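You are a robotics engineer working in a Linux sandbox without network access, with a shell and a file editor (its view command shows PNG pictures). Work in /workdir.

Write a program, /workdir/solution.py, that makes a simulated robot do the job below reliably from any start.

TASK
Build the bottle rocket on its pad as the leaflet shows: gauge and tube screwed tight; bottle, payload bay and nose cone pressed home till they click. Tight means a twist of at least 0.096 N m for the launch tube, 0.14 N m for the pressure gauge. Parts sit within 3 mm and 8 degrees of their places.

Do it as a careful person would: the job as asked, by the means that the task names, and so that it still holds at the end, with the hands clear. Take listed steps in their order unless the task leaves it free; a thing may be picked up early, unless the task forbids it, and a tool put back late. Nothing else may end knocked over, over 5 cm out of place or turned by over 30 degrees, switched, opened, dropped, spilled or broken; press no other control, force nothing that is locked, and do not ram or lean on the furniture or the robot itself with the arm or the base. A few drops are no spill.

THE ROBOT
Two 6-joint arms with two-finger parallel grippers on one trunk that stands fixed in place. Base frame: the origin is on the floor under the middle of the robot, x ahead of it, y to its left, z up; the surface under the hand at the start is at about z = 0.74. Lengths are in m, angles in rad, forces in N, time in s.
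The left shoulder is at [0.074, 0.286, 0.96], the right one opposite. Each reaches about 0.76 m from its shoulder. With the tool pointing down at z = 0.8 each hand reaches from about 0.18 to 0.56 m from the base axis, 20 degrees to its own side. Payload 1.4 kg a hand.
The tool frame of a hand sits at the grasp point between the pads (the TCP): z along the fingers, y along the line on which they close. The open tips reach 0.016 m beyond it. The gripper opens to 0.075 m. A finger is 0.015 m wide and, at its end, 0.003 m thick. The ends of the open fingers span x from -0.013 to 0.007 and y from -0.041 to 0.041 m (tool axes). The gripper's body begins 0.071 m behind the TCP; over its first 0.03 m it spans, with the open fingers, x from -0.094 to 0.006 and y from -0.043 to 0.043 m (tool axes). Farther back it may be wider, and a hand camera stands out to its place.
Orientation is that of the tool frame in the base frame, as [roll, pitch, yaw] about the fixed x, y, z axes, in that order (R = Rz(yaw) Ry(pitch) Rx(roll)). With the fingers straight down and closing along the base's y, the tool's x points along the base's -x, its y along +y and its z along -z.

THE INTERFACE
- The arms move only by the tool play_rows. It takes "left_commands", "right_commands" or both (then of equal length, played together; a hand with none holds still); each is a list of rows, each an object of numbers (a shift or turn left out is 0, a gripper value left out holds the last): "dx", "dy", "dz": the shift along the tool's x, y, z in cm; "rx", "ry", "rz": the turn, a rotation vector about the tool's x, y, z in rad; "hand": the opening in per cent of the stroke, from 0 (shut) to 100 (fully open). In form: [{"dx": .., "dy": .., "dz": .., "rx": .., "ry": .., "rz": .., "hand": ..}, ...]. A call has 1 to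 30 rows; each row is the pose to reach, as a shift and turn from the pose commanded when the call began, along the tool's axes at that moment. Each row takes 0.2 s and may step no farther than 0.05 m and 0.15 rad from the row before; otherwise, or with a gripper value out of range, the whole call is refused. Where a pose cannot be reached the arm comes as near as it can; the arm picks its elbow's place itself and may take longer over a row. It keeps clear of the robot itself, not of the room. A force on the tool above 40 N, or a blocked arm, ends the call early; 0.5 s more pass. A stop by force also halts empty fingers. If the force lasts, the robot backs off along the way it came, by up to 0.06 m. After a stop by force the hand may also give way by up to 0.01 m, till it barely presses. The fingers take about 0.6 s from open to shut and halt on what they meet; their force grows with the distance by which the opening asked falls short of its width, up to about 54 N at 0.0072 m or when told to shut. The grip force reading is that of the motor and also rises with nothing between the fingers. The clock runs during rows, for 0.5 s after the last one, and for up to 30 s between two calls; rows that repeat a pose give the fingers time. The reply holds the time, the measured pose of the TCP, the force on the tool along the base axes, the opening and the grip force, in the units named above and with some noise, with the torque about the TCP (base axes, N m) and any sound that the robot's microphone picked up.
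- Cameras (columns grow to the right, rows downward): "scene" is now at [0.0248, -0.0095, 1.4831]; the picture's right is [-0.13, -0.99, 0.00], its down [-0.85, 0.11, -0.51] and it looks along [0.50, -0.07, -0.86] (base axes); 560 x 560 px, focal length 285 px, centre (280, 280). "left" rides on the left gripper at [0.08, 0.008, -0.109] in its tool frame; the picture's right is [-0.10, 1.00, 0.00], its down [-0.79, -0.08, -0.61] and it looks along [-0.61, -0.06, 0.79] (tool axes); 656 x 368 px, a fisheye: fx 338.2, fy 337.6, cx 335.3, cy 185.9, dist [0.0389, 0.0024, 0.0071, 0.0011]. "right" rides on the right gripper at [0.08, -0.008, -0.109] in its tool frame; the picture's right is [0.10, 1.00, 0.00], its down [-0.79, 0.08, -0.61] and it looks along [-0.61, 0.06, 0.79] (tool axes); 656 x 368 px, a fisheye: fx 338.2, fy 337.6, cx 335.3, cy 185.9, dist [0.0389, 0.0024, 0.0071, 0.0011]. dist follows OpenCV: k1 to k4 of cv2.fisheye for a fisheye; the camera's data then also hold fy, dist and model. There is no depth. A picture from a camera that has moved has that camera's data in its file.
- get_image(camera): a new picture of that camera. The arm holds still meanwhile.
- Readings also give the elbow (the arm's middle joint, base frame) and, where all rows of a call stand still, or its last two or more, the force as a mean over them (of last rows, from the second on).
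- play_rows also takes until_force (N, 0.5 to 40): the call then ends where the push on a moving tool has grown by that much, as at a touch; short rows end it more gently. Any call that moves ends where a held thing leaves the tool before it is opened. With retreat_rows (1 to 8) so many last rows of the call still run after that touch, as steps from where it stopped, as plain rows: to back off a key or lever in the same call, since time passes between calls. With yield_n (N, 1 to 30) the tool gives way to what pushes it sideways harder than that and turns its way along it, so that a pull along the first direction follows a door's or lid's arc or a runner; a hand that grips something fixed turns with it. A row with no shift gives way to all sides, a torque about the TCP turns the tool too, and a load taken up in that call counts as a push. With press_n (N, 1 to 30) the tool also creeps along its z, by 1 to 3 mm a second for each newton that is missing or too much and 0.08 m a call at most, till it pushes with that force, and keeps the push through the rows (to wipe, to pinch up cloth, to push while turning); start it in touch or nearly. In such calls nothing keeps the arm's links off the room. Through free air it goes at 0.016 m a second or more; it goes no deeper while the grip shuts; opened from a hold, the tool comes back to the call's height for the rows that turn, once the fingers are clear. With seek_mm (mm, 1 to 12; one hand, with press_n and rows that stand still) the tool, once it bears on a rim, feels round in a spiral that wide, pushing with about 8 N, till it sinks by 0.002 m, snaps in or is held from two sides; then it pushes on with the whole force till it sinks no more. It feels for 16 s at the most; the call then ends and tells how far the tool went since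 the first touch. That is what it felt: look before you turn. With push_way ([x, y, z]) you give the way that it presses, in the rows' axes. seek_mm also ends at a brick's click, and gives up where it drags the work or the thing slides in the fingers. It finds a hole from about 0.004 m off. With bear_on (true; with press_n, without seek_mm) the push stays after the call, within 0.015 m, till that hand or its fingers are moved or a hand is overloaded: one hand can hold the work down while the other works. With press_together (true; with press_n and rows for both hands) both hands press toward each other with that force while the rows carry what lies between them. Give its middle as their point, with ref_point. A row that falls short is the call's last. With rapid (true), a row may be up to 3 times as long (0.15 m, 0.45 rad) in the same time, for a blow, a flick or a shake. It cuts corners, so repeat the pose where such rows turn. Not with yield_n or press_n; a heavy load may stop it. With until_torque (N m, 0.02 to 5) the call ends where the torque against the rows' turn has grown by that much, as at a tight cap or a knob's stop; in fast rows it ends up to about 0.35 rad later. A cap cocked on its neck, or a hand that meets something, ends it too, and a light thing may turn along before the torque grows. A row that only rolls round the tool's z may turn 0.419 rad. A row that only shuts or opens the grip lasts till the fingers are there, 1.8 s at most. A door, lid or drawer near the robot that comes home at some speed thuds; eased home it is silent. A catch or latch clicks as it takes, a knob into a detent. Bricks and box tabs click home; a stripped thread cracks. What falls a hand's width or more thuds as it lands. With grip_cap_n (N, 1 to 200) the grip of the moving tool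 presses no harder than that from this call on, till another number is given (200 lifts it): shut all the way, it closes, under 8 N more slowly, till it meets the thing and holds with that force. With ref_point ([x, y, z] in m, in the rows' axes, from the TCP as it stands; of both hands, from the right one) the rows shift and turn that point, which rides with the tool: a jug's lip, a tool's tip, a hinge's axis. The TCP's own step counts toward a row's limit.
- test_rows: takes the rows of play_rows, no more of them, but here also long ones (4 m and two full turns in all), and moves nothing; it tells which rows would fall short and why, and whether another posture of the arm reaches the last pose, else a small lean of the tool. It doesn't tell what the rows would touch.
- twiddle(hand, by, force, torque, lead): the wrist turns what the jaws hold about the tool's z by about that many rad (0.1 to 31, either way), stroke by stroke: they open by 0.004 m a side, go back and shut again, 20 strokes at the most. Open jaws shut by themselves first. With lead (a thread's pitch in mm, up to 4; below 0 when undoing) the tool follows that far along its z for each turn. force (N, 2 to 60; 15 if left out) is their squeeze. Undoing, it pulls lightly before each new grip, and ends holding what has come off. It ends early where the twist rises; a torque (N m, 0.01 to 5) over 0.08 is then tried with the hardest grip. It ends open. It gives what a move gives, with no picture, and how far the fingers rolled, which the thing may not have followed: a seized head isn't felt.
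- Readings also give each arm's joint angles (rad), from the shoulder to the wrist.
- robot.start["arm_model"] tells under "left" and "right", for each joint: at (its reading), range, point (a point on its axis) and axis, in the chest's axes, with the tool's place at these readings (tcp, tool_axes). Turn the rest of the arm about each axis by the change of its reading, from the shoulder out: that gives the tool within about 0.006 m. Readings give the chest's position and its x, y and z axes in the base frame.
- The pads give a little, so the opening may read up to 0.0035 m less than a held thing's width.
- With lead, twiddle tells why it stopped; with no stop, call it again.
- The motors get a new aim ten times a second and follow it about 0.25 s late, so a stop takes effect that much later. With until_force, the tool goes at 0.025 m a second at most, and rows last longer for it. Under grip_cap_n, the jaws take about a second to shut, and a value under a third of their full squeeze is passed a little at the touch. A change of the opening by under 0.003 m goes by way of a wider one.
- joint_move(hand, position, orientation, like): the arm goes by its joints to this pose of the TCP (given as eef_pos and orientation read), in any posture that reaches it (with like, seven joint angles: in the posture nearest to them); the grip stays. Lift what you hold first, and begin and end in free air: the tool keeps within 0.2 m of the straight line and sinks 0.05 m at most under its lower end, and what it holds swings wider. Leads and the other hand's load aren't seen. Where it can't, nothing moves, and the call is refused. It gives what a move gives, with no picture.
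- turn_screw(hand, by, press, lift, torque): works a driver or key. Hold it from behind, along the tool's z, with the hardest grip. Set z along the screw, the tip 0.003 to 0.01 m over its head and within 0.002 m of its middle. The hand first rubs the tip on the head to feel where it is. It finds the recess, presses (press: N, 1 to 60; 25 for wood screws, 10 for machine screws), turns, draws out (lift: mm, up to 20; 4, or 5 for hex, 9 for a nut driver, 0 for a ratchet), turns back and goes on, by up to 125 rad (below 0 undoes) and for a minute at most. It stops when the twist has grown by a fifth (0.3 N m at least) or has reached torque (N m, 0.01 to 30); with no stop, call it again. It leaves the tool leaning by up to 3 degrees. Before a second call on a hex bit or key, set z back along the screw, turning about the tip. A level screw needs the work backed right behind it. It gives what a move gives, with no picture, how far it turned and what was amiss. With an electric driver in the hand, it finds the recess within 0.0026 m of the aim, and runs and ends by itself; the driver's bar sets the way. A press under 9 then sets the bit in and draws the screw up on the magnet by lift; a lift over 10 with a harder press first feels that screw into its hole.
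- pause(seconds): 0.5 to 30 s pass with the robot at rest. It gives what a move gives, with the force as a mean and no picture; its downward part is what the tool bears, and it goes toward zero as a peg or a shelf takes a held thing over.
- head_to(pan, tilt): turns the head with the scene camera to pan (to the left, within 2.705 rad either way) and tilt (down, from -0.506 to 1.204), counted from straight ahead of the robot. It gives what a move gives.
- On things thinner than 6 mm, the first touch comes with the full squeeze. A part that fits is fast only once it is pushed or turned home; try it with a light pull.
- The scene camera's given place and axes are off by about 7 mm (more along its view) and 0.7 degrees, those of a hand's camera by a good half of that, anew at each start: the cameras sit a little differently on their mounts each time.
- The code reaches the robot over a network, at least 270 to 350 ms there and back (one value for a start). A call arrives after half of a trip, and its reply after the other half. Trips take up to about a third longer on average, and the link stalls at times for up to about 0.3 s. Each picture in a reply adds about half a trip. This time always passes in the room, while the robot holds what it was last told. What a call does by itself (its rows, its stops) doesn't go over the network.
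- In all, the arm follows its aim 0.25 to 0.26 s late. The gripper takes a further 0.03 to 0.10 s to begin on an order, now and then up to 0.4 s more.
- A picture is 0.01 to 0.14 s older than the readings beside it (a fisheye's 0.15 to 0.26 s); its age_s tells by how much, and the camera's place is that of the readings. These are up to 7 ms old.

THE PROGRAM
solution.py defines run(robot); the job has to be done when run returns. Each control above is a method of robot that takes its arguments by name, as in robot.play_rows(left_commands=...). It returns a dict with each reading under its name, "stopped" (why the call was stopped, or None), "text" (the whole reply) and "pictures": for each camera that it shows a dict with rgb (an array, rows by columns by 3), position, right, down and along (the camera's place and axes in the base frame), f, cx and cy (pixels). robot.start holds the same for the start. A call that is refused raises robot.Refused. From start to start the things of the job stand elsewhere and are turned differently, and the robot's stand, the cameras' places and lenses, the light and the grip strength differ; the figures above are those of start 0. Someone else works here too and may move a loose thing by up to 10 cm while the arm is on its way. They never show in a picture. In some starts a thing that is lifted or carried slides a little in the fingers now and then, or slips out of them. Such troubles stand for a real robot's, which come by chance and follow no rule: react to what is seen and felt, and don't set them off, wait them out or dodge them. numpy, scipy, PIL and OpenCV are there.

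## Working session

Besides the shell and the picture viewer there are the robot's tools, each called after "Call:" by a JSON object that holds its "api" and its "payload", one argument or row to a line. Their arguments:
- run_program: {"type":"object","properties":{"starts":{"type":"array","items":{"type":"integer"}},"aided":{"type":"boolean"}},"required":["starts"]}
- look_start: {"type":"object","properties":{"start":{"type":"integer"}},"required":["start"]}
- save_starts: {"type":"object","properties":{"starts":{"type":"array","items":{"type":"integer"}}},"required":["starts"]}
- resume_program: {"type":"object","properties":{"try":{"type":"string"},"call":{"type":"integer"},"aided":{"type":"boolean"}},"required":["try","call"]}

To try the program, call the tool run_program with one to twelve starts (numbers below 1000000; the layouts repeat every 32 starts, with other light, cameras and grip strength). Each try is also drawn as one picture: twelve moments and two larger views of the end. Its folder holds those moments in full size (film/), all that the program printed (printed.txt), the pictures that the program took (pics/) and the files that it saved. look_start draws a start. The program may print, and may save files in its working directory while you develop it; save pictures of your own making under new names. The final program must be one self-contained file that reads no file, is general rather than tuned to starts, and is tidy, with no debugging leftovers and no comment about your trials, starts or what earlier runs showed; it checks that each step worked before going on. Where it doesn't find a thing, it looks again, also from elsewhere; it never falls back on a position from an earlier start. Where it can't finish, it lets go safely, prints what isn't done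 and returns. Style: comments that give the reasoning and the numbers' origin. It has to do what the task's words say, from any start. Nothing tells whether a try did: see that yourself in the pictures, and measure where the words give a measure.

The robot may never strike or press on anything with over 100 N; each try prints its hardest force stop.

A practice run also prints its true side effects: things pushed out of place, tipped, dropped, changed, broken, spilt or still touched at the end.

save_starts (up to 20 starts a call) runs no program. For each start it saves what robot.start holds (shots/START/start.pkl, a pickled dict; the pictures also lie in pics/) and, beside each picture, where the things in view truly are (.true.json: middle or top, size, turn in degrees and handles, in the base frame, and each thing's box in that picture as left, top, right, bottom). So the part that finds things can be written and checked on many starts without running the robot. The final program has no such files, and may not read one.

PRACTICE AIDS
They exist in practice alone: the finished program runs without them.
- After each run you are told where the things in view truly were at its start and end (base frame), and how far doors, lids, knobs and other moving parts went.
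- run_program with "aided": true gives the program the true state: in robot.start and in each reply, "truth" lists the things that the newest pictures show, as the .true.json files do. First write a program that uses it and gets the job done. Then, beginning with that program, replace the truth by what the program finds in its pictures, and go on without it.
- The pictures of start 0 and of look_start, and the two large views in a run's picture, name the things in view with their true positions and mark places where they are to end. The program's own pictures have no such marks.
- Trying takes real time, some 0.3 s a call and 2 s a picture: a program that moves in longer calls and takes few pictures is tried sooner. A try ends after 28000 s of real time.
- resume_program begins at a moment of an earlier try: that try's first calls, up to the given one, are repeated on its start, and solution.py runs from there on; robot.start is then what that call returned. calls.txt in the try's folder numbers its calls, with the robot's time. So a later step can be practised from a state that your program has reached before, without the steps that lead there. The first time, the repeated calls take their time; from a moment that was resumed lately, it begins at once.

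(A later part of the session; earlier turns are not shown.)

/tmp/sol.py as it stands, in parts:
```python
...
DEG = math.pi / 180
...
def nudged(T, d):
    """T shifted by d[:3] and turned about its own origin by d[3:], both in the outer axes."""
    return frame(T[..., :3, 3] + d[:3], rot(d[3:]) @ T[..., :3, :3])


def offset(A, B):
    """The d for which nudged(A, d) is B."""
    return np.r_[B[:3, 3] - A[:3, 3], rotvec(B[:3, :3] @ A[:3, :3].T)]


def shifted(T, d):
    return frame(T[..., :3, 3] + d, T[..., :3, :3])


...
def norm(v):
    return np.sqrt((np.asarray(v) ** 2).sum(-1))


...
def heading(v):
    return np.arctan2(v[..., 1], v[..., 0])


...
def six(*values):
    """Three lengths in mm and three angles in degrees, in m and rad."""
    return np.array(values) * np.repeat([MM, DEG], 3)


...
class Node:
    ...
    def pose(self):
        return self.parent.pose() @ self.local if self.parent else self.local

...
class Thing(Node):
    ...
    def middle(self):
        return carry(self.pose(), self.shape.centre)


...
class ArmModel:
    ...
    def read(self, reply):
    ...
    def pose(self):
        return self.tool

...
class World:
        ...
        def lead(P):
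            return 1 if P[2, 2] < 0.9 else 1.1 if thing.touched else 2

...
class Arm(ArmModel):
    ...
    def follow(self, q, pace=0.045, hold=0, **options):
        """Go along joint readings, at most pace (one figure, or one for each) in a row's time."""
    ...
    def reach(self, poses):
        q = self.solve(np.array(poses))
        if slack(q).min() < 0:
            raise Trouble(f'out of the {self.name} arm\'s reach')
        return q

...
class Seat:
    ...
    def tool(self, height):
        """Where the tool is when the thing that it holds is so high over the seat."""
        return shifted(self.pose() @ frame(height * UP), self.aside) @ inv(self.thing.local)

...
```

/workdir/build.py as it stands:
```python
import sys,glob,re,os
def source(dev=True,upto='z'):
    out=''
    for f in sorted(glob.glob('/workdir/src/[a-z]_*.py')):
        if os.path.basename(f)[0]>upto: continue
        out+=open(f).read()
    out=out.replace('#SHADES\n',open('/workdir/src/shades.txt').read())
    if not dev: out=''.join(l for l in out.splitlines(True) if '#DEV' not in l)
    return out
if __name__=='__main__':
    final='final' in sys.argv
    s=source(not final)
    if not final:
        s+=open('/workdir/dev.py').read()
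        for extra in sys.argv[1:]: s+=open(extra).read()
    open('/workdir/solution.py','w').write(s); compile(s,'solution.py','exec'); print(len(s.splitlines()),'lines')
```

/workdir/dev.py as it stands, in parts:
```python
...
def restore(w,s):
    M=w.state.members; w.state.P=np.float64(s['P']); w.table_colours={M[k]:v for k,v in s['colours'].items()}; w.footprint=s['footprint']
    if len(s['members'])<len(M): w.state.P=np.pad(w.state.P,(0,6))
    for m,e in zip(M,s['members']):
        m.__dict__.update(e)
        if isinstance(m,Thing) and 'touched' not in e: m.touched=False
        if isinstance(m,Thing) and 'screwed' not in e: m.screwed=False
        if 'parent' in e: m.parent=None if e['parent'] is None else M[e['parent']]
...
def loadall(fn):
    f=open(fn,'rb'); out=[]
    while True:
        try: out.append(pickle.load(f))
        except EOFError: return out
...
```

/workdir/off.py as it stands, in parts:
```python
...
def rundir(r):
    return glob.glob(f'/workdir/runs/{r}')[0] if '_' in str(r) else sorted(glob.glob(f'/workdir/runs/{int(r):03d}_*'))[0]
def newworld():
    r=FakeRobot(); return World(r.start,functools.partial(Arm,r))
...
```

```bash
cd /workdir && cat > x_sync.py <<'EOF'
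def STOP(job):
    a=job.arms[1] if job.arms[1].name=='right' else job.arms[0]; R=job.robot
    def lag(s): print(s,'lag',offset(a.command,a.reading)/six(1,1,1,1,1,1),flush=True)
    def tour():
        T=a.tool.copy(); 
        for d in ([0.1,0.1,0],[0,-0.1,0.05],[0,0,0]):
            a.lead[:]=0; a.follow(a.reach([shifted(T,np.array(d))]),0.03); lag('  tour')
    tour()
    print(R.test_rows(right_commands=[dict(dx=1.0)])['text'])
    print(R.test_rows(right_commands=[dict(dx=90.0)])['text'])
    r=R.play_rows(right_commands=[dict(dx=0.,hand=100.)]); print(r['text']); print(r.keys())
    # spoil the record
    a.command=nudged(a.command,six(6,-5,4,1.5,-1,2)); tour()
    for k in range(3):
        T=a.reading
        like=r['right_joint angles']
        r=R.joint_move(hand='right',position=T[:3,3].tolist(),orientation=Rotation.from_matrix(T[:3,:3]).as_euler('xyz').tolist(),like=list(like))
        print(r['text'] if k==0 else r['clock']); a.read(r); a.command=T; lag('joint_move'); tour()
        a.command=nudged(a.command,six(-6,-5,4,-1.5,-1,2)); tour()
        r=R.play_rows(right_commands=[dict(dx=0.,hand=100.)]); a.read(r); print(r['clock'])
    raise Enough
EOF
python3 build.py x_sync.py; sed -n 1,80p src/k_scout.py
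```

```text
2882 lines


# ---------------------------------------------------------------------------
# Looking and moving about
# ---------------------------------------------------------------------------

class Scout:
    def __init__(self, robot):
        self.robot = robot
        self.world = World(robot.start, functools.partial(Arm, robot))
        self.arms, self.parts = self.world.arms, self.world.parts

    def look(self, arm, *focus, widely=False):
        picture = self.robot.get_image(camera=arm.name)['pictures'][arm.name]
        return self.world.study(picture, arm.camera, focus, widely)

    def look_closely(self, *focus):
        """Look with each hand that is out over the table. The view from the side has the last word."""
        scores = {}
        for arm in sorted(self.arms, key=lambda arm: arm is not focus[0].parent):
            if not arm.parked:
                self.look(arm, *focus)
                scores.update({t: max(s, scores.get(t, -1)) for t, s in self.world.scores.items()})
        self.world.scores = scores

    def other(self, arm):
        return self.arms[self.arms[0] is arm]

    def look_from_above(self):
        for arm in self.arms:
            self.park(arm)
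        picture = self.robot.get_image(camera='scene')['pictures']['scene']
        self.world.head.local = camera_pose(picture)
        return self.world.study(picture, self.world.head_camera)

    def travel(self, arm, T):
        """Go to T by a clear way, the other arm having made room."""
        self.park(self.other(arm))
        self.move(arm, T)

    def move(self, arm, T):
        space = Space(self.world, arm, loaded=True)
        gap = max(arm.gap, arm.opening)
        q = space.path(arm.reach([T])[0], gap)
        arm.lead = np.array([0, 0, SAG, 0, 0, 0])
        if not arm.follow(q, np.clip(0.005 + 1.2 * space.clearance(q, gap), 0.008, 0.045)):
            raise Trouble(f'the {arm.name} arm was stopped: {arm.stopped}')

    def park(self, arm):
        if not arm.parked and not any(thing.parent is arm for thing in self.world.things):
            self.move(arm, self.post(arm, 65, 0.27, 1.0, 10, 65))
            arm.parked = True

    @staticmethod
    def post(arm, bearing, out, z, tilt, facing):
        """A pose by bearing and distance from the shoulder; degrees count to the arm's own side."""
        place = shoulder(arm.side) + out * level(arm.side * bearing * DEG)
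        return frame([*place[:2], z], pointing(arm.side * facing * DEG, tilt * DEG))

    def lend_an_eye(self, arm, thing, moves):
        """Bring the other hand's camera to where it sees a held thing's foot across the view of
        the holding hand, which tells depth poorly. It leaves room for some moves of that hand."""
        helper, foot = self.other(arm), thing.place()
        way, far, dip, aside, tilt = np.array(list(itertools.product(
            np.arange(0, 360, 15) * DEG, (0.2, 0.25, 0.3, 0.36), np.array([15, 25, 35, 45]) * DEG,
            np.array([-35, 0, 35]) * DEG, np.array([10, 22, 34, 46]) * DEG))).T
        rays = np.cos(dip)[:, None] * level(way) - np.sin(dip)[:, None] * UP
        tools = frame(foot - far[:, None] * rays, pointing(way + aside, tilt)) @ frame(-helper.camera.local[:3, 3])
        x, y, z = np.einsum('nij,ni->jn', (tools @ helper.camera.local)[:, :3, :3], rays)
        across, down = abs(np.arctan2(x, z)) / DEG, np.arctan2(y, z) / DEG
        # The fingers fill the middle of the picture's lower half.
        shown = (across < 38) & (down > -20) & (down < np.where(across > 26, 8, -9))
        q = helper.solve(tools)
        able = shown & (slack(q) > 0.15)
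        rays, far, tools, q = rays[able], far[able], tools[able], q[able]
        if not len(q):
            return
        space = Space(self.world, helper)
        space.other = np.vstack([space.other + [*move, 0] for move in (np.zeros(3), *moves)])
        worth = norm(np.cross(rays, unit(foot - arm.camera.place()))) / (far + 0.1)
```

Call:
{"api": "run_program", "payload": {
  "starts": [0],
  "aided": true
}}

```text
start 0: the program ran to its end; ended at 51 s after 30 calls; force stops 0; side effects: none; picture: runs/035_start0/film.png
truly, at the start (base frame, m): launch pad middle [0.429, -0.077, 0.761], turned -82.0 degrees; neck seal middle [0.291, -0.08, 0.744], turned -3.0 degrees; release collar middle [0.281, 0.035, 0.763], turned -34.0 degrees; fin can middle [0.348, 0.272, 0.771], turned 133.0 degrees; rocket fin middle [0.381, -0.322, 0.778], turned -68.0 degrees; rocket fin middle [0.42, -0.307, 0.778], turned -68.0 degrees; rocket fin middle [0.459, -0.291, 0.778], turned -68.0 degrees; rocket fin middle [0.498, -0.276, 0.778], turned -68.0 degrees; ballast weight middle [0.294, -0.253, 0.749], turned -143.0 degrees; rolled parachute middle [0.301, -0.423, 0.757], turned 114.0 degrees; launch tube middle [0.534, 0.166, 0.793], turned -56.0 degrees; rocket bottle middle [0.66, -0.091, 0.809], turned -107.0 degrees; payload bay middle [0.585, -0.182, 0.756], turned 7.0 degrees; nose cone middle [0.641, -0.321, 0.786], turned 91.0 degrees; pressure gauge middle [0.64, 0.147, 0.754], turned 8.0 degrees; fin holder middle [0.439, -0.297, 0.747], turned -68.0 degrees
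truly, at the end (base frame, m): launch pad middle [0.429, -0.077, 0.761], turned -82.0 degrees; neck seal middle [0.291, -0.08, 0.744], turned -3.0 degrees; release collar middle [0.281, 0.035, 0.763], turned -34.0 degrees; fin can middle [0.348, 0.272, 0.771], turned 133.0 degrees; rocket fin middle [0.381, -0.322, 0.778], turned -68.0 degrees; rocket fin middle [0.42, -0.307, 0.778], turned -68.0 degrees; rocket fin middle [0.459, -0.291, 0.778], turned -68.0 degrees; rocket fin middle [0.498, -0.276, 0.778], turned -68.0 degrees; ballast weight middle [0.294, -0.253, 0.749], turned -143.0 degrees; rolled parachute middle [0.301, -0.423, 0.757], turned 114.0 degrees; launch tube middle [0.534, 0.166, 0.793], turned -56.0 degrees; rocket bottle middle [0.66, -0.091, 0.809], turned -107.0 degrees; payload bay middle [0.585, -0.182, 0.756], turned 7.0 degrees; nose cone middle [0.641, -0.321, 0.786], turned 91.0 degrees; pressure gauge middle [0.64, 0.147, 0.754], turned 8.0 degrees; fin holder middle [0.439, -0.297, 0.747], turned -68.0 degrees
1, 1.2209]
right joints allow a turn about the tool's z of: [2.269, -2.094]
chest position: [0.0001, 0.0, 0.9599]
chest axes: [[1.0, 0.0, 0.0], [0.0, 1.0, 0.0], [0.0, 0.0, 1.0]]
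head pan, tilt: [-0.133, 1.038]
dict_keys(['stopped', 'text', 'clock', 'left_eef_pos', 'left_orientation', 'left_wrist_force', 'left_mean force', 'left_moment', 'left_finger_gap', 'left_gripper_force', 'left_joint angles', 'left_elbow', 'right_eef_pos', 'right_orientation', 'right_wrist_force', 'right_mean force', 'right_moment', 'right_finger_gap', 'right_gripper_force', 'right_joint angles', 'right_elbow', "right joints allow a turn about the tool's z of", 'chest position', 'chest axes', 'head pan, tilt', 'truth', 'pictures'])
  tour lag [-4.3  1.3 -6.7 -1.2  0.9 -1.9]
  tour lag [-9.9  8.2 -2.5 -1.3  1.4 -2. ]
  tour lag [-5.2  5.3 -5.5 -1.3  1.4 -1.9]
clock: 14.7
left_eef_pos: [0.268, 0.0584, 1.0097]
left_orientation: [3.138, 0.003, -3.141]
left_wrist_force: [-0.4, -0.1, 0.2]
left_moment: [0.03, 0.02, -0.01]
left_finger_gap: 0.075
left_gripper_force: 0.1
left_joint angles: [0.766, 0.307, 0.0, 1.351, 1.484, 1.576, 0.766]
left_elbow: [0.1322, 0.231, 1.2119]
right_eef_pos: [0.321, -0.3158, 0.9561]
right_orientation: [-3.126, -0.026, 3.115]
right_wrist_force: [-0.1, -0.7, 0.3]
right_moment: [-0.01, 0.01, 0.0]
right_finger_gap: 0.075
right_gripper_force: 0.1
right_joint angles: [-0.047, 0.154, 0.0, 1.759, 1.253, 1.587, -0.021]
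right_elbow: [0.12, -0.3031, 1.221]
chest position: [0.0001, 0.0, 0.9599]
chest axes: [[1.0, 0.0, 0.0], [0.0, 1.0, 0.0], [0.0, 0.0, 1.0]]
head pan, tilt: [-0.133, 1.038]
joint_move lag [-0.5 -0.2 -0.2  0.   0.1 -0.1]
  tour lag [-1.4 -3.   1.1  0.1 -0.4  0.1]
  tour lag [ 0.1  0.9 -3.3  0.1  0.2 -0.1]
  tour lag [0.7 0.7 0.5 0.  0.2 0.1]
  tour lag [ 8.5  0.9 -1.3  1.5  0.5 -2.1]
  tour lag [ 4.8  4.  -9.9  1.8  1.3 -2.1]
  tour lag [ 5.3  6.7 -3.8  1.4  1.3 -1.9]
27.9
29.0
joint_move lag [-0.3 -0.3 -0.1 -0.1  0.1  0. ]
  tour lag [ 0.4 -2.2  0.1 -0.1 -0.4  0. ]
  tour lag [ 1.9  0.7 -3.1  0.3  0.1 -0.1]
  tour lag [ 1.3  1.5 -1.2 -0.1  0.1  0.1]
  tour lag [ 9.9  0.3 -5.5  1.1  0.8 -2. ]
  tour lag [ 6.   4.1 -8.5  1.5  0.9 -2. ]
  tour lag [ 3.2  2.7 -3.1  1.2  1.1 -1.9]
42.2
43.2
joint_move lag [-0.1 -0.2  0.  -0.1  0.   0. ]
  tour lag [-1.6 -0.4  3.2 -0.1 -0.4  0.1]
  tour lag [ 1.7  2.7 -3.2  0.3  0.2 -0. ]
  tour lag [ 2.2 -1.2 -0.7 -0.1  0.3  0.1]
  tour lag [ 8.8 -1.4 -2.9  1.4  0.6 -1.7]
END Trouble("out of the right arm's reach") | cpu 0 real 1 min
```

```bash
cd /workdir && export OMP_NUM_THREADS=1 OPENBLAS_NUM_THREADS=1 && head -12 runs/035_start0/printed.txt | cut -c1-300; sed -n 110,140p src/j_plan.py; cat > fy.py <<'EOF'
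exec(open('off.py').read())
d=rundir(sys.argv[1]); lo,hi=map(int,sys.argv[2:4]); w=newworld(); L=loadall(d+'/looks.pkl')
for l,nx in zip(L,L[1:]):
    if lo<=l['n']<=hi and l['truth']:
        restore(w,nx['world']); can=w.parts['can']; f=[t for t in w.fins if t.parent in w.arms]
        tc=[t for t in l['truth'] if t['name']=='fin can']; 
        if not f or not tc: continue
        f=f[0]; tf=min([t for t in l['truth'] if t['name']=='rocket fin'],key=lambda t:norm(f.middle()-t['centre']))
        print(l['n'],'can yaw %.1f true %s'%(heading(can.pose()[:3,0])/DEG,tc[0]['yaw']),'fin yaw %.1f true %s'%(heading(f.pose()[:3,0])/DEG,tf['yaw']),tc[0]['centre'],tf['centre'],tf['tilt'])
EOF
python3 fy.py 034_start43 528 900 | awk 'NR%4==1'
```

```text
  tour lag [-1.3  0.2  1.8  0.3 -0.2  0.1]
  tour lag [-0.6 -0.8 -2.9 -0.2  0.5 -0.1]
  tour lag [ 1.1 -1.8 -0.5  0.1  0.2  0.1]
every row is in reach
right hand would fall short: row 1 (row 1: the arm would meet the robot's body; short by 0.707 m and 0.0 rad; no clear posture reaches the last pose from here)
clock: 7.6
left_eef_pos: [0.268, 0.0584, 1.0097]
left_orientation: [3.138, 0.003, -3.141]
left_wrist_force: [0.1, -0.3, 0.3]
left_mean force: [-0.06, 0.03, -0.06]
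left_moment: [0.01, 0.01, -0.01]
left_finger_gap: 0.075
    clear: float        # where it is above everything
    play: float         # how far off it may be at the mouth and still go in
    rests: float = 0    # where the hand leaves off lowering it
    push: float = 3     # the force, in N, with which it is pressed down there
    shove: float = 4    # the force with which it is helped on if it sticks before that
    snaps: bool = False

    def gate(self):
        """The height at which the part has to be in line."""
        return self.clear if self.clear < self.mouth + 0.01 else self.mouth


SET_DOWN, INTO_RACK = Fit(0.011, 0.004, 0.004, push=1), Fit(0.009, 0.009, 0.0015, push=1)
HOVER = 0.018
COCKED = 6 * DEG    # the task allows 8 degrees


@dataclass
class Station:
    """A pose in which a thing is taken or left, and what that costs with each arm and grip."""
    pose: np.ndarray
    cost: np.ndarray    # by arm and grip
    spin: np.ndarray    # by arm and grip: the best turn of the thing about its own axis
    base: Thing = None  # what it rests on there
    fit: Fit = None
    giver: Arm = None   # for a station in the air: the arm that hands the thing to the other
    turn: float = 0     # how far the base has to be turned first


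class Router:
    """Plans how one thing gets from where it is to where it belongs."""
528 can yaw -85.4 true 10.0 fin yaw -174.6 true -114.0 [0.442, 0.024, 0.831] [0.485, -0.195, 0.81] 0
538 can yaw -85.0 true 10.0 fin yaw -175.1 true -175.0 [0.442, 0.024, 0.831] [0.385, 0.018, 0.905] 0
558 can yaw -84.1 true 10.0 fin yaw -174.0 true -174.0 [0.443, 0.024, 0.831] [0.384, 0.018, 0.901] 0
577 can yaw -87.2 true 10.0 fin yaw -176.5 true -176.0 [0.443, 0.024, 0.831] [0.385, 0.02, 0.903] 0
597 can yaw -87.8 true 10.0 fin yaw -177.8 true -177.0 [0.443, 0.025, 0.831] [0.387, 0.022, 0.905] 0
618 can yaw -88.0 true 10.0 fin yaw -177.8 true -177.0 [0.443, 0.025, 0.831] [0.384, 0.022, 0.902] 1
637 can yaw -87.9 true 10.0 fin yaw -177.6 true -177.0 [0.443, 0.025, 0.831] [0.384, 0.021, 0.902] 1
652 can yaw -87.9 true 10.0 fin yaw -177.7 true -177.0 [0.443, 0.025, 0.831] [0.385, 0.022, 0.902] 1
671 can yaw -87.8 true 10.0 fin yaw -177.4 true -177.0 [0.443, 0.025, 0.831] [0.383, 0.022, 0.902] 0
691 can yaw -87.8 true 10.0 fin yaw -177.4 true -177.0 [0.443, 0.025, 0.831] [0.386, 0.022, 0.902] 0
706 can yaw -87.9 true 10.0 fin yaw -177.6 true -177.0 [0.443, 0.025, 0.831] [0.383, 0.024, 0.898] 1
725 can yaw -88.0 true 10.0 fin yaw -177.7 true -177.0 [0.443, 0.025, 0.831] [0.385, 0.021, 0.903] 0
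745 can yaw -87.9 true 10.0 fin yaw -177.3 true -177.0 [0.443, 0.025, 0.831] [0.386, 0.026, 0.904] 0
767 can yaw -88.1 true 10.0 fin yaw -177.8 true -177.0 [0.443, 0.025, 0.831] [0.383, 0.021, 0.915] 0
776 can yaw -88.1 true 10.0 fin yaw -178.0 true -178.0 [0.443, 0.025, 0.831] [0.385, 0.022, 0.902] 0
795 can yaw -88.1 true 10.0 fin yaw -178.0 true -178.0 [0.443, 0.025, 0.831] [0.384, 0.023, 0.902] 0
814 can yaw -88.1 true 10.0 fin yaw -178.0 true -178.0 [0.443, 0.025, 0.831] [0.384, 0.022, 0.903] 1
833 can yaw -88.2 true 10.0 fin yaw -178.2 true -177.0 [0.443, 0.025, 0.831] [0.383, 0.024, 0.901] 0
853 can yaw -88.3 true 10.0 fin yaw -178.2 true -178.0 [0.443, 0.025, 0.831] [0.385, 0.022, 0.902] 0
872 can yaw -88.3 true 10.0 fin yaw -178.3 true -178.0 [0.443, 0.025, 0.831] [0.384, 0.025, 0.901] 0
891 can yaw -88.3 true 10.0 fin yaw -178.6 true -178.0 [0.443, 0.025, 0.831] [0.386, 0.023, 0.902] 0
```

```bash
cd /workdir && export OMP_NUM_THREADS=1 OPENBLAS_NUM_THREADS=1 && cat ov.py raw.py; grep -a "can" runs/034_start43/log.txt | sed -n 1,14p | cut -c1-160; python3 ov.py can 70 4 2 034_start43:530,535,577,578
```

```text
# overlay crops centred on a thing: ov.py kind half zoom cols RUN:n,n ...
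exec(open('/workdir/off.py').read())
kind,half,zoom,cols=sys.argv[1],int(sys.argv[2]),float(sys.argv[3]),int(sys.argv[4]); ims=[]
for a in sys.argv[5:]:
    r,ns=a.split(':'); d=rundir(r); L={l['n']:l for l in loadall(d+'/looks.pkl')}
    for n in map(int,ns.split(',')):
        w,v=replay(d,L[n]); t=w.parts[kind] if kind in w.parts else w.state.members[L[n]['focus'][0]]
        u=v.project(t.middle()); im=cv2.getRectSubPix(overlay(w,v,zoom,gamma=.7),(int(2*half*zoom),)*2,tuple(map(float,u*zoom)))
        cv2.putText(im,f'{r[-2:]}:{n}',(4,16),0,.55,(0,255,0),2); ims.append(im)
ims+=[ims[0]*0]*(-len(ims)%cols)
cv2.imwrite('v/a.png',np.vstack([np.hstack(ims[k:k+cols]) for k in range(0,len(ims),cols)]))
# raw crops centred on a thing: raw.py kind half zoom cols RUN:n,n ...
exec(open('/workdir/off.py').read())
kind,half,zoom,cols=sys.argv[1],int(sys.argv[2]),float(sys.argv[3]),int(sys.argv[4]); ims=[]
for a in sys.argv[5:]:
    r,ns=a.split(':'); d=rundir(r); L={l['n']:l for l in loadall(d+'/looks.pkl')}
    for n in map(int,ns.split(',')):
        w=newworld(); restore(w,L[n]['world']); p,cam=picture(d,L[n],w); v=View(p,cam,w.posture())
        t=w.parts[kind] if kind in w.parts else w.state.members[L[n]['focus'][0]]
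        u=v.project(t.middle()); im=cv2.getRectSubPix(p['rgb'][:,:,::-1].copy(),(2*half,2*half),tuple(map(float,u)))
        im=cv2.resize((255*(im/255.)**.7).astype(np.uint8),None,fx=zoom,fy=zoom,interpolation=cv2.INTER_CUBIC); cv2.putText(im,f'{r[-2:]}:{n}',(4,16),0,.55,(0,255,0),2); ims.append(im)
ims+=[ims[0]*0]*(-len(ims)%cols)
cv2.imwrite('v/a.png',np.vstack([np.hstack(ims[k:k+cols]) for k in range(0,len(ims),cols)]))
[476] === can
[479] look l | can 0.96 e[ 1.6 -0.3  0.5] t0/0
[484] look l | can 0.98 e[ 1.6 -0.3  0.5] t0/0
[488] look l | can 0.98 e[2.6 0.6 0.5] t1/1
[490] look l | can 0.92 e[ 2.5 -2.6  4.2] t0/2 | collar nan e[ 1.6 -1.5  0.5] t0/0
[495] aligned can aside [0. 0. 0.]
[496] look l | can 0.88 e[ 2.6 -2.9  4.1] t1/2 | collar 0.82 e[ 1.7 -1.5  0.7] t0/0
[497]   reconsider can 164 18 [40. 39. 23. 14. 12.  8. 11.  0.  4.]
[497] look r | can 0.80 e[ 2.5 -2.9  0.9] t2/2 | collar 0.75 e[ 1.7 -1.5  0.6] t0/0
[500] look l | can 0.95 e[ 1.9 -2.9 -0.6] t1/1 | collar nan e[ 1.7 -1.5  0.7] t0/0
[501] look r | can 0.89 e[ 2.  -2.9 -0.3] t1/1 | collar 0.87 e[ 1.7 -1.5  0.6] t0/0
[511] look l | can 0.93 e[ 1.9 -1.5  1.6] t0/0
[512] look r | can 0.90 e[ 2.2 -1.8  1.2] t0/0
[512] home? can [0.2 0.2 0.1] lean 0.3 score 0.93
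```

View /workdir/v/a.png

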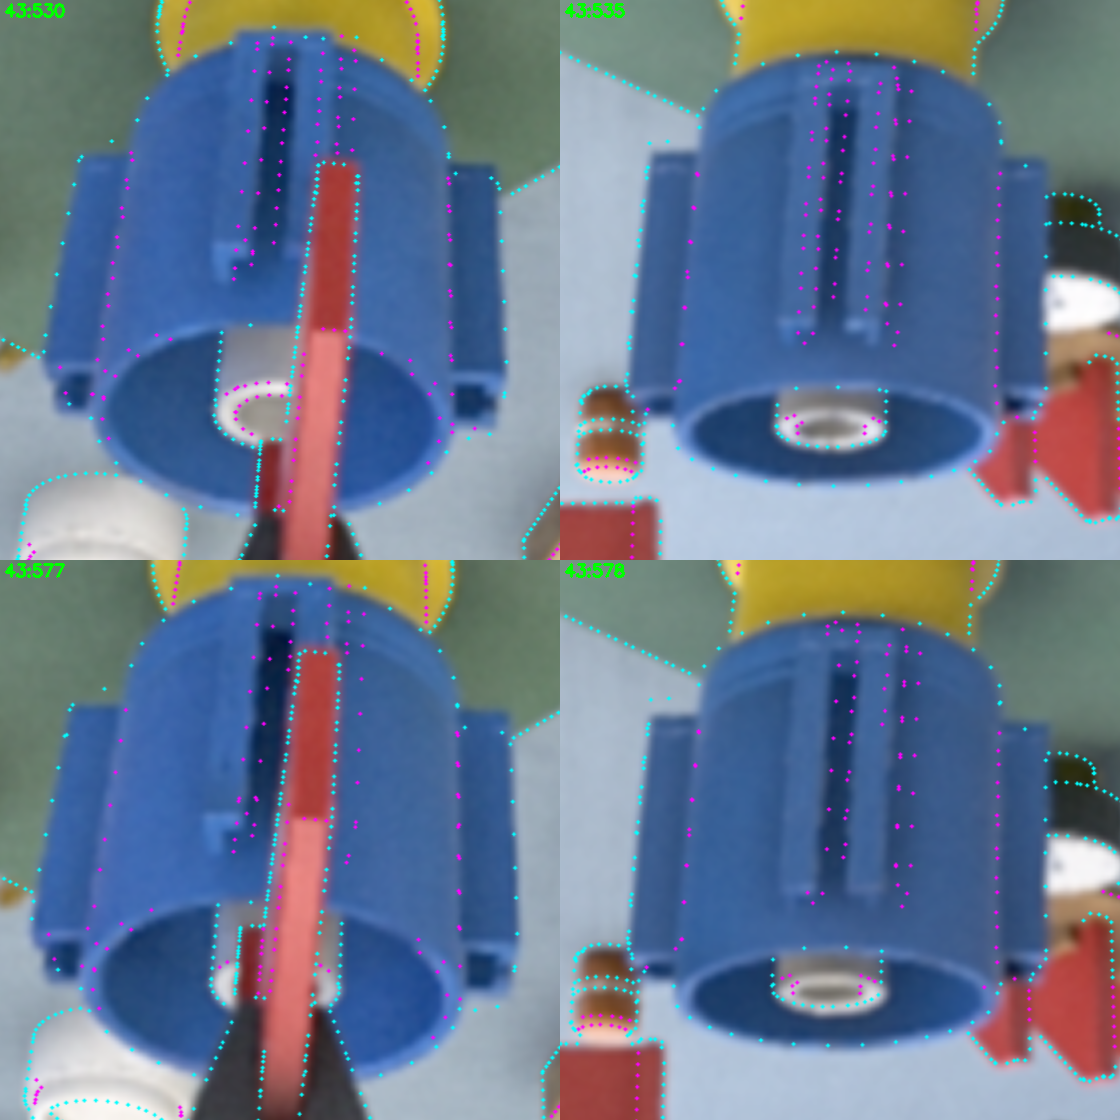

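```bash
cd /workdir && cat src/f_view.py
```

```text
# ---------------------------------------------------------------------------
# Pictures: colours, templates and edges
# ---------------------------------------------------------------------------

# A pixel is described by log(red / green), log(blue / green) and log brightness, each less the
# table's, which takes out the light and the camera's colour cast. Each row is one shade of a
# colour: the mean of these three, their standard deviations, and their correlations.
#SHADES


def shade_weights():
    """Each shade's log likelihood, as weights on the products of a pixel's three figures."""
    rows = []
    for _, *figures in SHADES:
        mean, sigma, (ab, ac, bc) = np.reshape(figures, (3, 3))
        C = np.array([[1, ab, ac], [ab, 1, bc], [ac, bc, 1]]) * np.outer(sigma, sigma)
        M = np.c_[np.eye(3), -mean]
        Q = -0.5 * M.T @ np.linalg.inv(C) @ M
        Q[3, 3] -= 0.5 * math.log(np.linalg.det(C))
        rows.append((Q * (2 - np.eye(4)))[np.triu_indices(4)])
    return np.float32(rows)


def cast(bodies, eye, rays):
    """For each ray: the depth, the number of the body, the face and the colour that it meets."""
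    depth = np.full(len(rays), 9.0)
    who, face, colour = np.full(len(rays), -1), np.zeros(len(rays), int), np.zeros(len(rays), int)
    for i, (shape, T, _) in enumerate(bodies):
        hit, d, f = shape.cast((eye - T[:3, 3]) @ T[:3, :3], rays, T[:3, :3])
        nearer = d < depth[hit]
        hit, f = hit[nearer], f[nearer]
        paint = shape.paint if T[2, 2] > 0.8 else np.where(shape.paint == LIT, WHITE, shape.paint)
        depth[hit], who[hit], face[hit], colour[hit] = d[nearer], i, f, paint[f]
    return depth, who, face, colour


def grid(low, counts, step):
    u, v = np.meshgrid(*(low[k] + step * np.arange(counts[k]) for k in (0, 1)))
    return np.stack([u, v], -1)


class View:
    """One picture, with its lens and the likeness of each pixel to each colour."""

    WEIGHTS = shade_weights()

    def __init__(self, picture, camera, posture):
        self.camera, self.posture = camera, posture
        self.rgb = cv2.GaussianBlur(np.float32(picture['rgb']), (0, 0), 0.7)
        self.size = np.array(self.rgb.shape[1::-1])
        self.f = np.array([picture['f'], picture.get('fy', picture['f'])])
        self.centre = np.array([picture['cx'], picture['cy']])
        self.bulge = np.r_[1, picture['dist']] if 'dist' in picture else None
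        self.likeness = self.brightness = None

    def project(self, X):
        T = self.camera.pose()
        X = (X - T[:3, 3]) @ T[:3, :3]
        r = norm(X[..., :2]) + 1e-12
        a = np.minimum(np.arctan2(r, X[..., 2]), 1.45)
        out = np.tan(a) if self.bulge is None else a * np.polyval(self.bulge[::-1], a * a)
        return X[..., :2] * (out / r)[..., None] * self.f + self.centre

    def rays(self, uv):
        xy = (uv.reshape(-1, 2) - self.centre) / self.f
        r = norm(xy) + 1e-12
        a = np.arctan(r) if self.bulge is None else r
        for _ in range(0 if self.bulge is None else 5):
            a = r / np.polyval(self.bulge[::-1], a * a)
        return np.c_[xy * (np.sin(a) / r)[:, None], np.cos(a)] @ self.camera.pose()[:3, :3].T

    def cast(self, bodies, uv):
        found = cast(bodies, self.camera.place(), self.rays(uv))
        return [a.reshape(uv.shape[:-1]) for a in found]

    def on_plane(self, uv, z):
        eye, rays = self.camera.place(), self.rays(uv)
        along = (z - eye[2]) / np.minimum(rays[:, 2], -0.02)
        return (eye + rays * along[:, None]).reshape(uv.shape[:-1] + (3,))

    def shows(self, uv, margin=0):
        return ((uv >= margin) & (uv <= self.size - 1 - margin)).all(-1)

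    def scale(self, X):
        """Pixels for each metre at X."""
        return self.f[0] / norm(X - self.camera.place())

    def slopes(self, X, ways):
        """How far, in pixels along ways, the points X move for each unit of their twist."""
        moved = self.project(X + 1e-5 * np.r_[np.zeros((1, 3)), np.eye(3)][:, None])
        D = ((moved[1:] - moved[0]) * ways).sum(-1).T / 1e-5
        return np.hstack([D, np.cross(X, D)])

    def figures(self, bodies, last):
        """Each pixel's three figures, and the table's colour that they were counted from."""
        logs = np.log(self.rgb + 8) @ np.float32([[1, 0, 1 / 3], [-1, -1, 1 / 3], [0, 1, 1 / 3]])
        uv = grid((6, 6), self.size // 12, 12)
        x, y, _ = np.moveaxis(self.on_plane(uv, TABLE), -1, 0)
        samples = logs[uv[..., 1], uv[..., 0]]
        bare = (self.cast(bodies, uv)[1] < 0) & (x > 0.2) & (x < 0.8) & (abs(y) < 0.6)
        # The table is the commonest greyish blue in sight.
        bluish = samples[bare & (norm(samples[..., :2] - [-0.12, 0.1]) < 0.25)
                         & (samples[..., 1] > samples[..., 0] - 0.03)]
        table = np.median(bluish, 0) if len(bluish) > 40 or last is None and len(bluish) else last
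        if table is None:
            raise Trouble('the table is not in sight')
        # Sun and shade change it from place to place, and what stands there along with it.
        weight = np.float32(bare & (norm((samples - table) / [0.08, 0.08, 0.9]) < 1))[..., None]
        near = cv2.GaussianBlur(np.dstack([(samples - table) * weight, weight]), (0, 0), 3)
        figures = logs - table - cv2.resize(near[..., :3] / (near[..., 3:] + 0.05), tuple(self.size))
        # Where white is too bright for the camera, its tint is lost.
        figures[(self.rgb[..., 0] > 246) & (self.rgb[..., 2] > 215)] = SHADES[-1][1:4]
        return figures, table

    def read_colours(self, bodies, last):
        figures, table = self.figures(bodies, last)
        terms = np.vstack([figures.reshape(-1, 3).T, np.ones((1, self.size.prod()), np.float32)])
        i, j = np.triu_indices(4)
        odds = self.WEIGHTS @ (terms[i] * terms[j])
        # -2 is the log likelihood of a colour that belongs to nothing here.
        best = np.maximum(odds.max(0), -2)
        self.likeness = np.full((len(COLOURS), self.size.prod()), 0.6, np.float16)
        for c, colour in enumerate(COLOURS[:ANY]):
            own = odds[[name == colour for name, *_ in SHADES]].max(0)
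            self.likeness[c] = 1 / (1 + ((best - own) / 3) ** 2)
        self.brightness = math.exp(table[2])
        return table

    def like(self, colour, uv):
        u, v = np.moveaxis(np.clip(np.rint(uv), 0, self.size - 1).astype(int), -1, 0)
        return np.float32(self.likeness[colour, v * self.size[0] + u])

    def match(self, group, others, reach, detail=26):
        """Slide a drawing of some bodies over the picture, by up to reach pixels.

        Returns a score from -1 (not there) over 0 (can't tell) to 1, the share of the drawing
        that is in sight, the best shift, and that shift's covariance."""
        corners = np.vstack([carry(T, shape.corners) for shape, T, _ in group])
        uv = np.clip(self.project(corners), -0.3 * self.size, 1.3 * self.size)
        step = max(1.0, math.sqrt(np.ptp(uv, axis=0).prod()) / detail, reach / 24)
        n = math.ceil(reach / step)
        counts = (np.ptp(uv, axis=0) / step).astype(int) + 8 + 2 * n
        uv = grid(uv.min(0) - (n + 3) * step, counts, step)
        inner = slice(n, counts[1] - n), slice(n, counts[0] - n)
        depth, who, _, colour = self.cast(group, uv[inner])
        behind, _, _, backdrop = self.cast(others, uv)
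        drawn = (who >= 0) & (colour != ANY)
        if not drawn.any():
            return 0, 0, None, None
        clear = self.shows(uv) & (behind > depth.min())
        seen = drawn & (depth < behind[inner] + 0.002)
        share = (seen & clear[inner]).sum() / drawn.sum()
        if seen.sum() < 8:
            return 0, share, None, None
        usual = self.like(backdrop, uv)
        # Beyond the table lies a pale wall, against which white proves nothing.
        wall = (behind > 8) & (abs(self.on_plane(uv, TABLE)[..., :2] - AREA[0]) > np.add(AREA[1], 0.1)).any(-1)
        usual[wall] = np.maximum(usual[wall], self.like(WHITE, uv[wall]))

        def slide(values, mask):
            return cv2.matchTemplate(np.float32(values * clear), np.float32(mask), cv2.TM_CCORR)

        gains = {c: self.like(c, uv) - usual for c in np.unique(colour[seen])}
        gain = sum(slide(values, seen & (colour == c)) for c, values in gains.items())
        count = slide(1, seen)
        # Its colours have to end at its outline.
        near, far = (cv2.dilate(np.uint8(who >= 0), np.ones((k, k))) for k in (3, 7))
        stray = slide(np.max([0 * usual, *gains.values()], 0), far > near) / (slide(1, far > near) + 4)
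        scores = gain / np.maximum(count, max(0.5 * seen.sum(), 10)) - stray
        shifts = grid((-n * step, -n * step), scores.shape[::-1], step).reshape(-1, 2)
        scores = scores.ravel()
        best = scores.argmax()
        weights = np.exp((scores - scores[best]) / 0.03)
        weights /= weights.sum()
        near_best = weights * (norm(shifts - shifts[best]) < 1.5 * step)
        shift = near_best @ shifts / near_best.sum()
        spread = (shifts - shift).T * weights @ (shifts - shift) + np.eye(2) * (1 + 0.7 * step) ** 2
        return scores[best], count.ravel()[best] / drawn.sum(), shift, spread

    def outlines(self, nodes, bodies):
        """For each node, sample the edges that ought to show: points and tangents in its own
        frame, the colours on either side, and which side is the node's (0: both)."""
        eye, drafts = self.camera.place(), []
        for node in nodes:
            T = node.pose()
            edges = node.shape.edges(carry(inv(T), eye))
            apart = max(1.0, 2.5 / (self.scale(T[:3, 3]) * MM), len(edges) / 700)
            edges = edges[np.arange(0, len(edges), apart).astype(int)]
            X, uv, normal, stretch = self.edge_places(T, edges)
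            keep = self.shows(uv, 6) & (stretch > 0.35)
            drafts.append((edges[keep], norm(X - eye)[keep],
                           uv[keep, None] + normal[keep, None] * np.c_[[-2.2, -0.5, 0.5, 2.2]]))
        hits = self.cast(bodies, np.vstack([draft[2] for draft in drafts]))
        ends = np.cumsum([len(draft[0]) for draft in drafts])[:-1]
        samples = {}
        for node, (edges, distance, _), depth, who, face, colour in zip(
                nodes, drafts, *(np.split(a, ends) for a in hits)):
            own = who[:, 1:3] == [owner for _, _, owner in bodies].index(node)
            beyond = depth[:, 1:3] - distance[:, None]
            slop = 1 / self.scale(node.place())
            in_sight = ((beyond > np.where(own, -0.01, -0.002) - 3 * slop).all(1)
                        & (own & (beyond < 0.005 + 3 * slop)).any(1))
            face = 1000 * who + face
            crease = (face[:, 1] != face[:, 2]) | (abs(beyond[:, 0] - beyond[:, 1]) > 0.008)
            alone = (face[:, 0] == face[:, 1]) & (face[:, 2] == face[:, 3])
            contrast = ((colour[:, 1] != colour[:, 2]) & (colour[:, 0] == colour[:, 1])
                        & (colour[:, 2] == colour[:, 3]))
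            painted = (own & (colour[:, 1:3] != ANY)).any(1)
            keep = in_sight & painted & (contrast | crease & alone & (node.kind != 'finger'))
            samples[node] = edges[keep], colour[keep, 1:3], (own[:, 0] * 1.0 - own[:, 1])[keep]
        return samples

    def support(self, node, bodies):
        """For each sample of a node's edges, how much better than by chance an edge shows just there."""
        edges, colours, _ = self.outlines([node], bodies)[node]
        if len(edges) < 6:
            return np.zeros(1)
        _, uv, normal, _ = self.edge_places(node.pose(), edges)
        miss, quality = self.find_edges(uv, normal, colours, 2)
        return quality / (1 + miss ** 2) - 0.1

    def edge_places(self, T, edges):
        X = carry(T, edges[:, :3])
        uv = self.project(X)
        along = self.project(X + edges[:, 3:] @ T[:3, :3].T * 1e-4) - uv
        return X, uv, unit(along)[:, ::-1] * [1, -1], norm(along) / (1e-4 * self.scale(X))

    def find_edges(self, uv, normal, colours, reach):
        """How far along each normal the edge is found, and how well it shows (0 to 1)."""
        pitch = 0.5 if reach < 4 else 1.0
        n = round(1 / pitch)
        s = np.arange(-reach - 4, reach + 4.01, pitch)
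        line = uv[:, None] + s[:, None] * normal[:, None]
        aside = normal[:, None, ::-1] * [1, -1]
        rgb = sum(cv2.remap(self.rgb, np.float32(line + k * aside), None, cv2.INTER_LINEAR,
                            borderMode=cv2.BORDER_REPLICATE) for k in (-1, 0, 1)) / 3
        lead = self.like(colours[:, :1], line) - self.like(colours[:, 1:], line)

        def at(values, pixels):
            """The values that many pixels on from each place within reach."""
            start = round((4 + pixels) * n)
            return values[:, start:start + len(s) - 8 * n]

        d = pitch
        before, here, after = (norm(at(rgb, k + d) - at(rgb, k - d)) / (2 * d * self.brightness)
                               for k in (-d, 0, d))
        change = sum(at(lead, -k) - at(lead, k) for k in (1, 2, 3)) / 3
        s = s[4 * n:-4 * n]
        contrast = colours[:, :1] != colours[:, 1:]
        quality = here / (here + 0.04) * np.where(contrast, np.clip(0.35 + 0.5 * change, 0.05, 1), 0.6)
        quality *= (here > before) & (here >= after) & (here > 0.015)
        best = np.arange(len(uv)), (quality * np.exp(-(s / reach) ** 2)).argmax(1)
        before, here, after = before[best], here[best], after[best]
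        peak = np.clip(0.5 * (before - after) / (before - 2 * here + after - 1e-9), -0.5, 0.5)
        return s[best[1]] + pitch * peak, quality[best]
```

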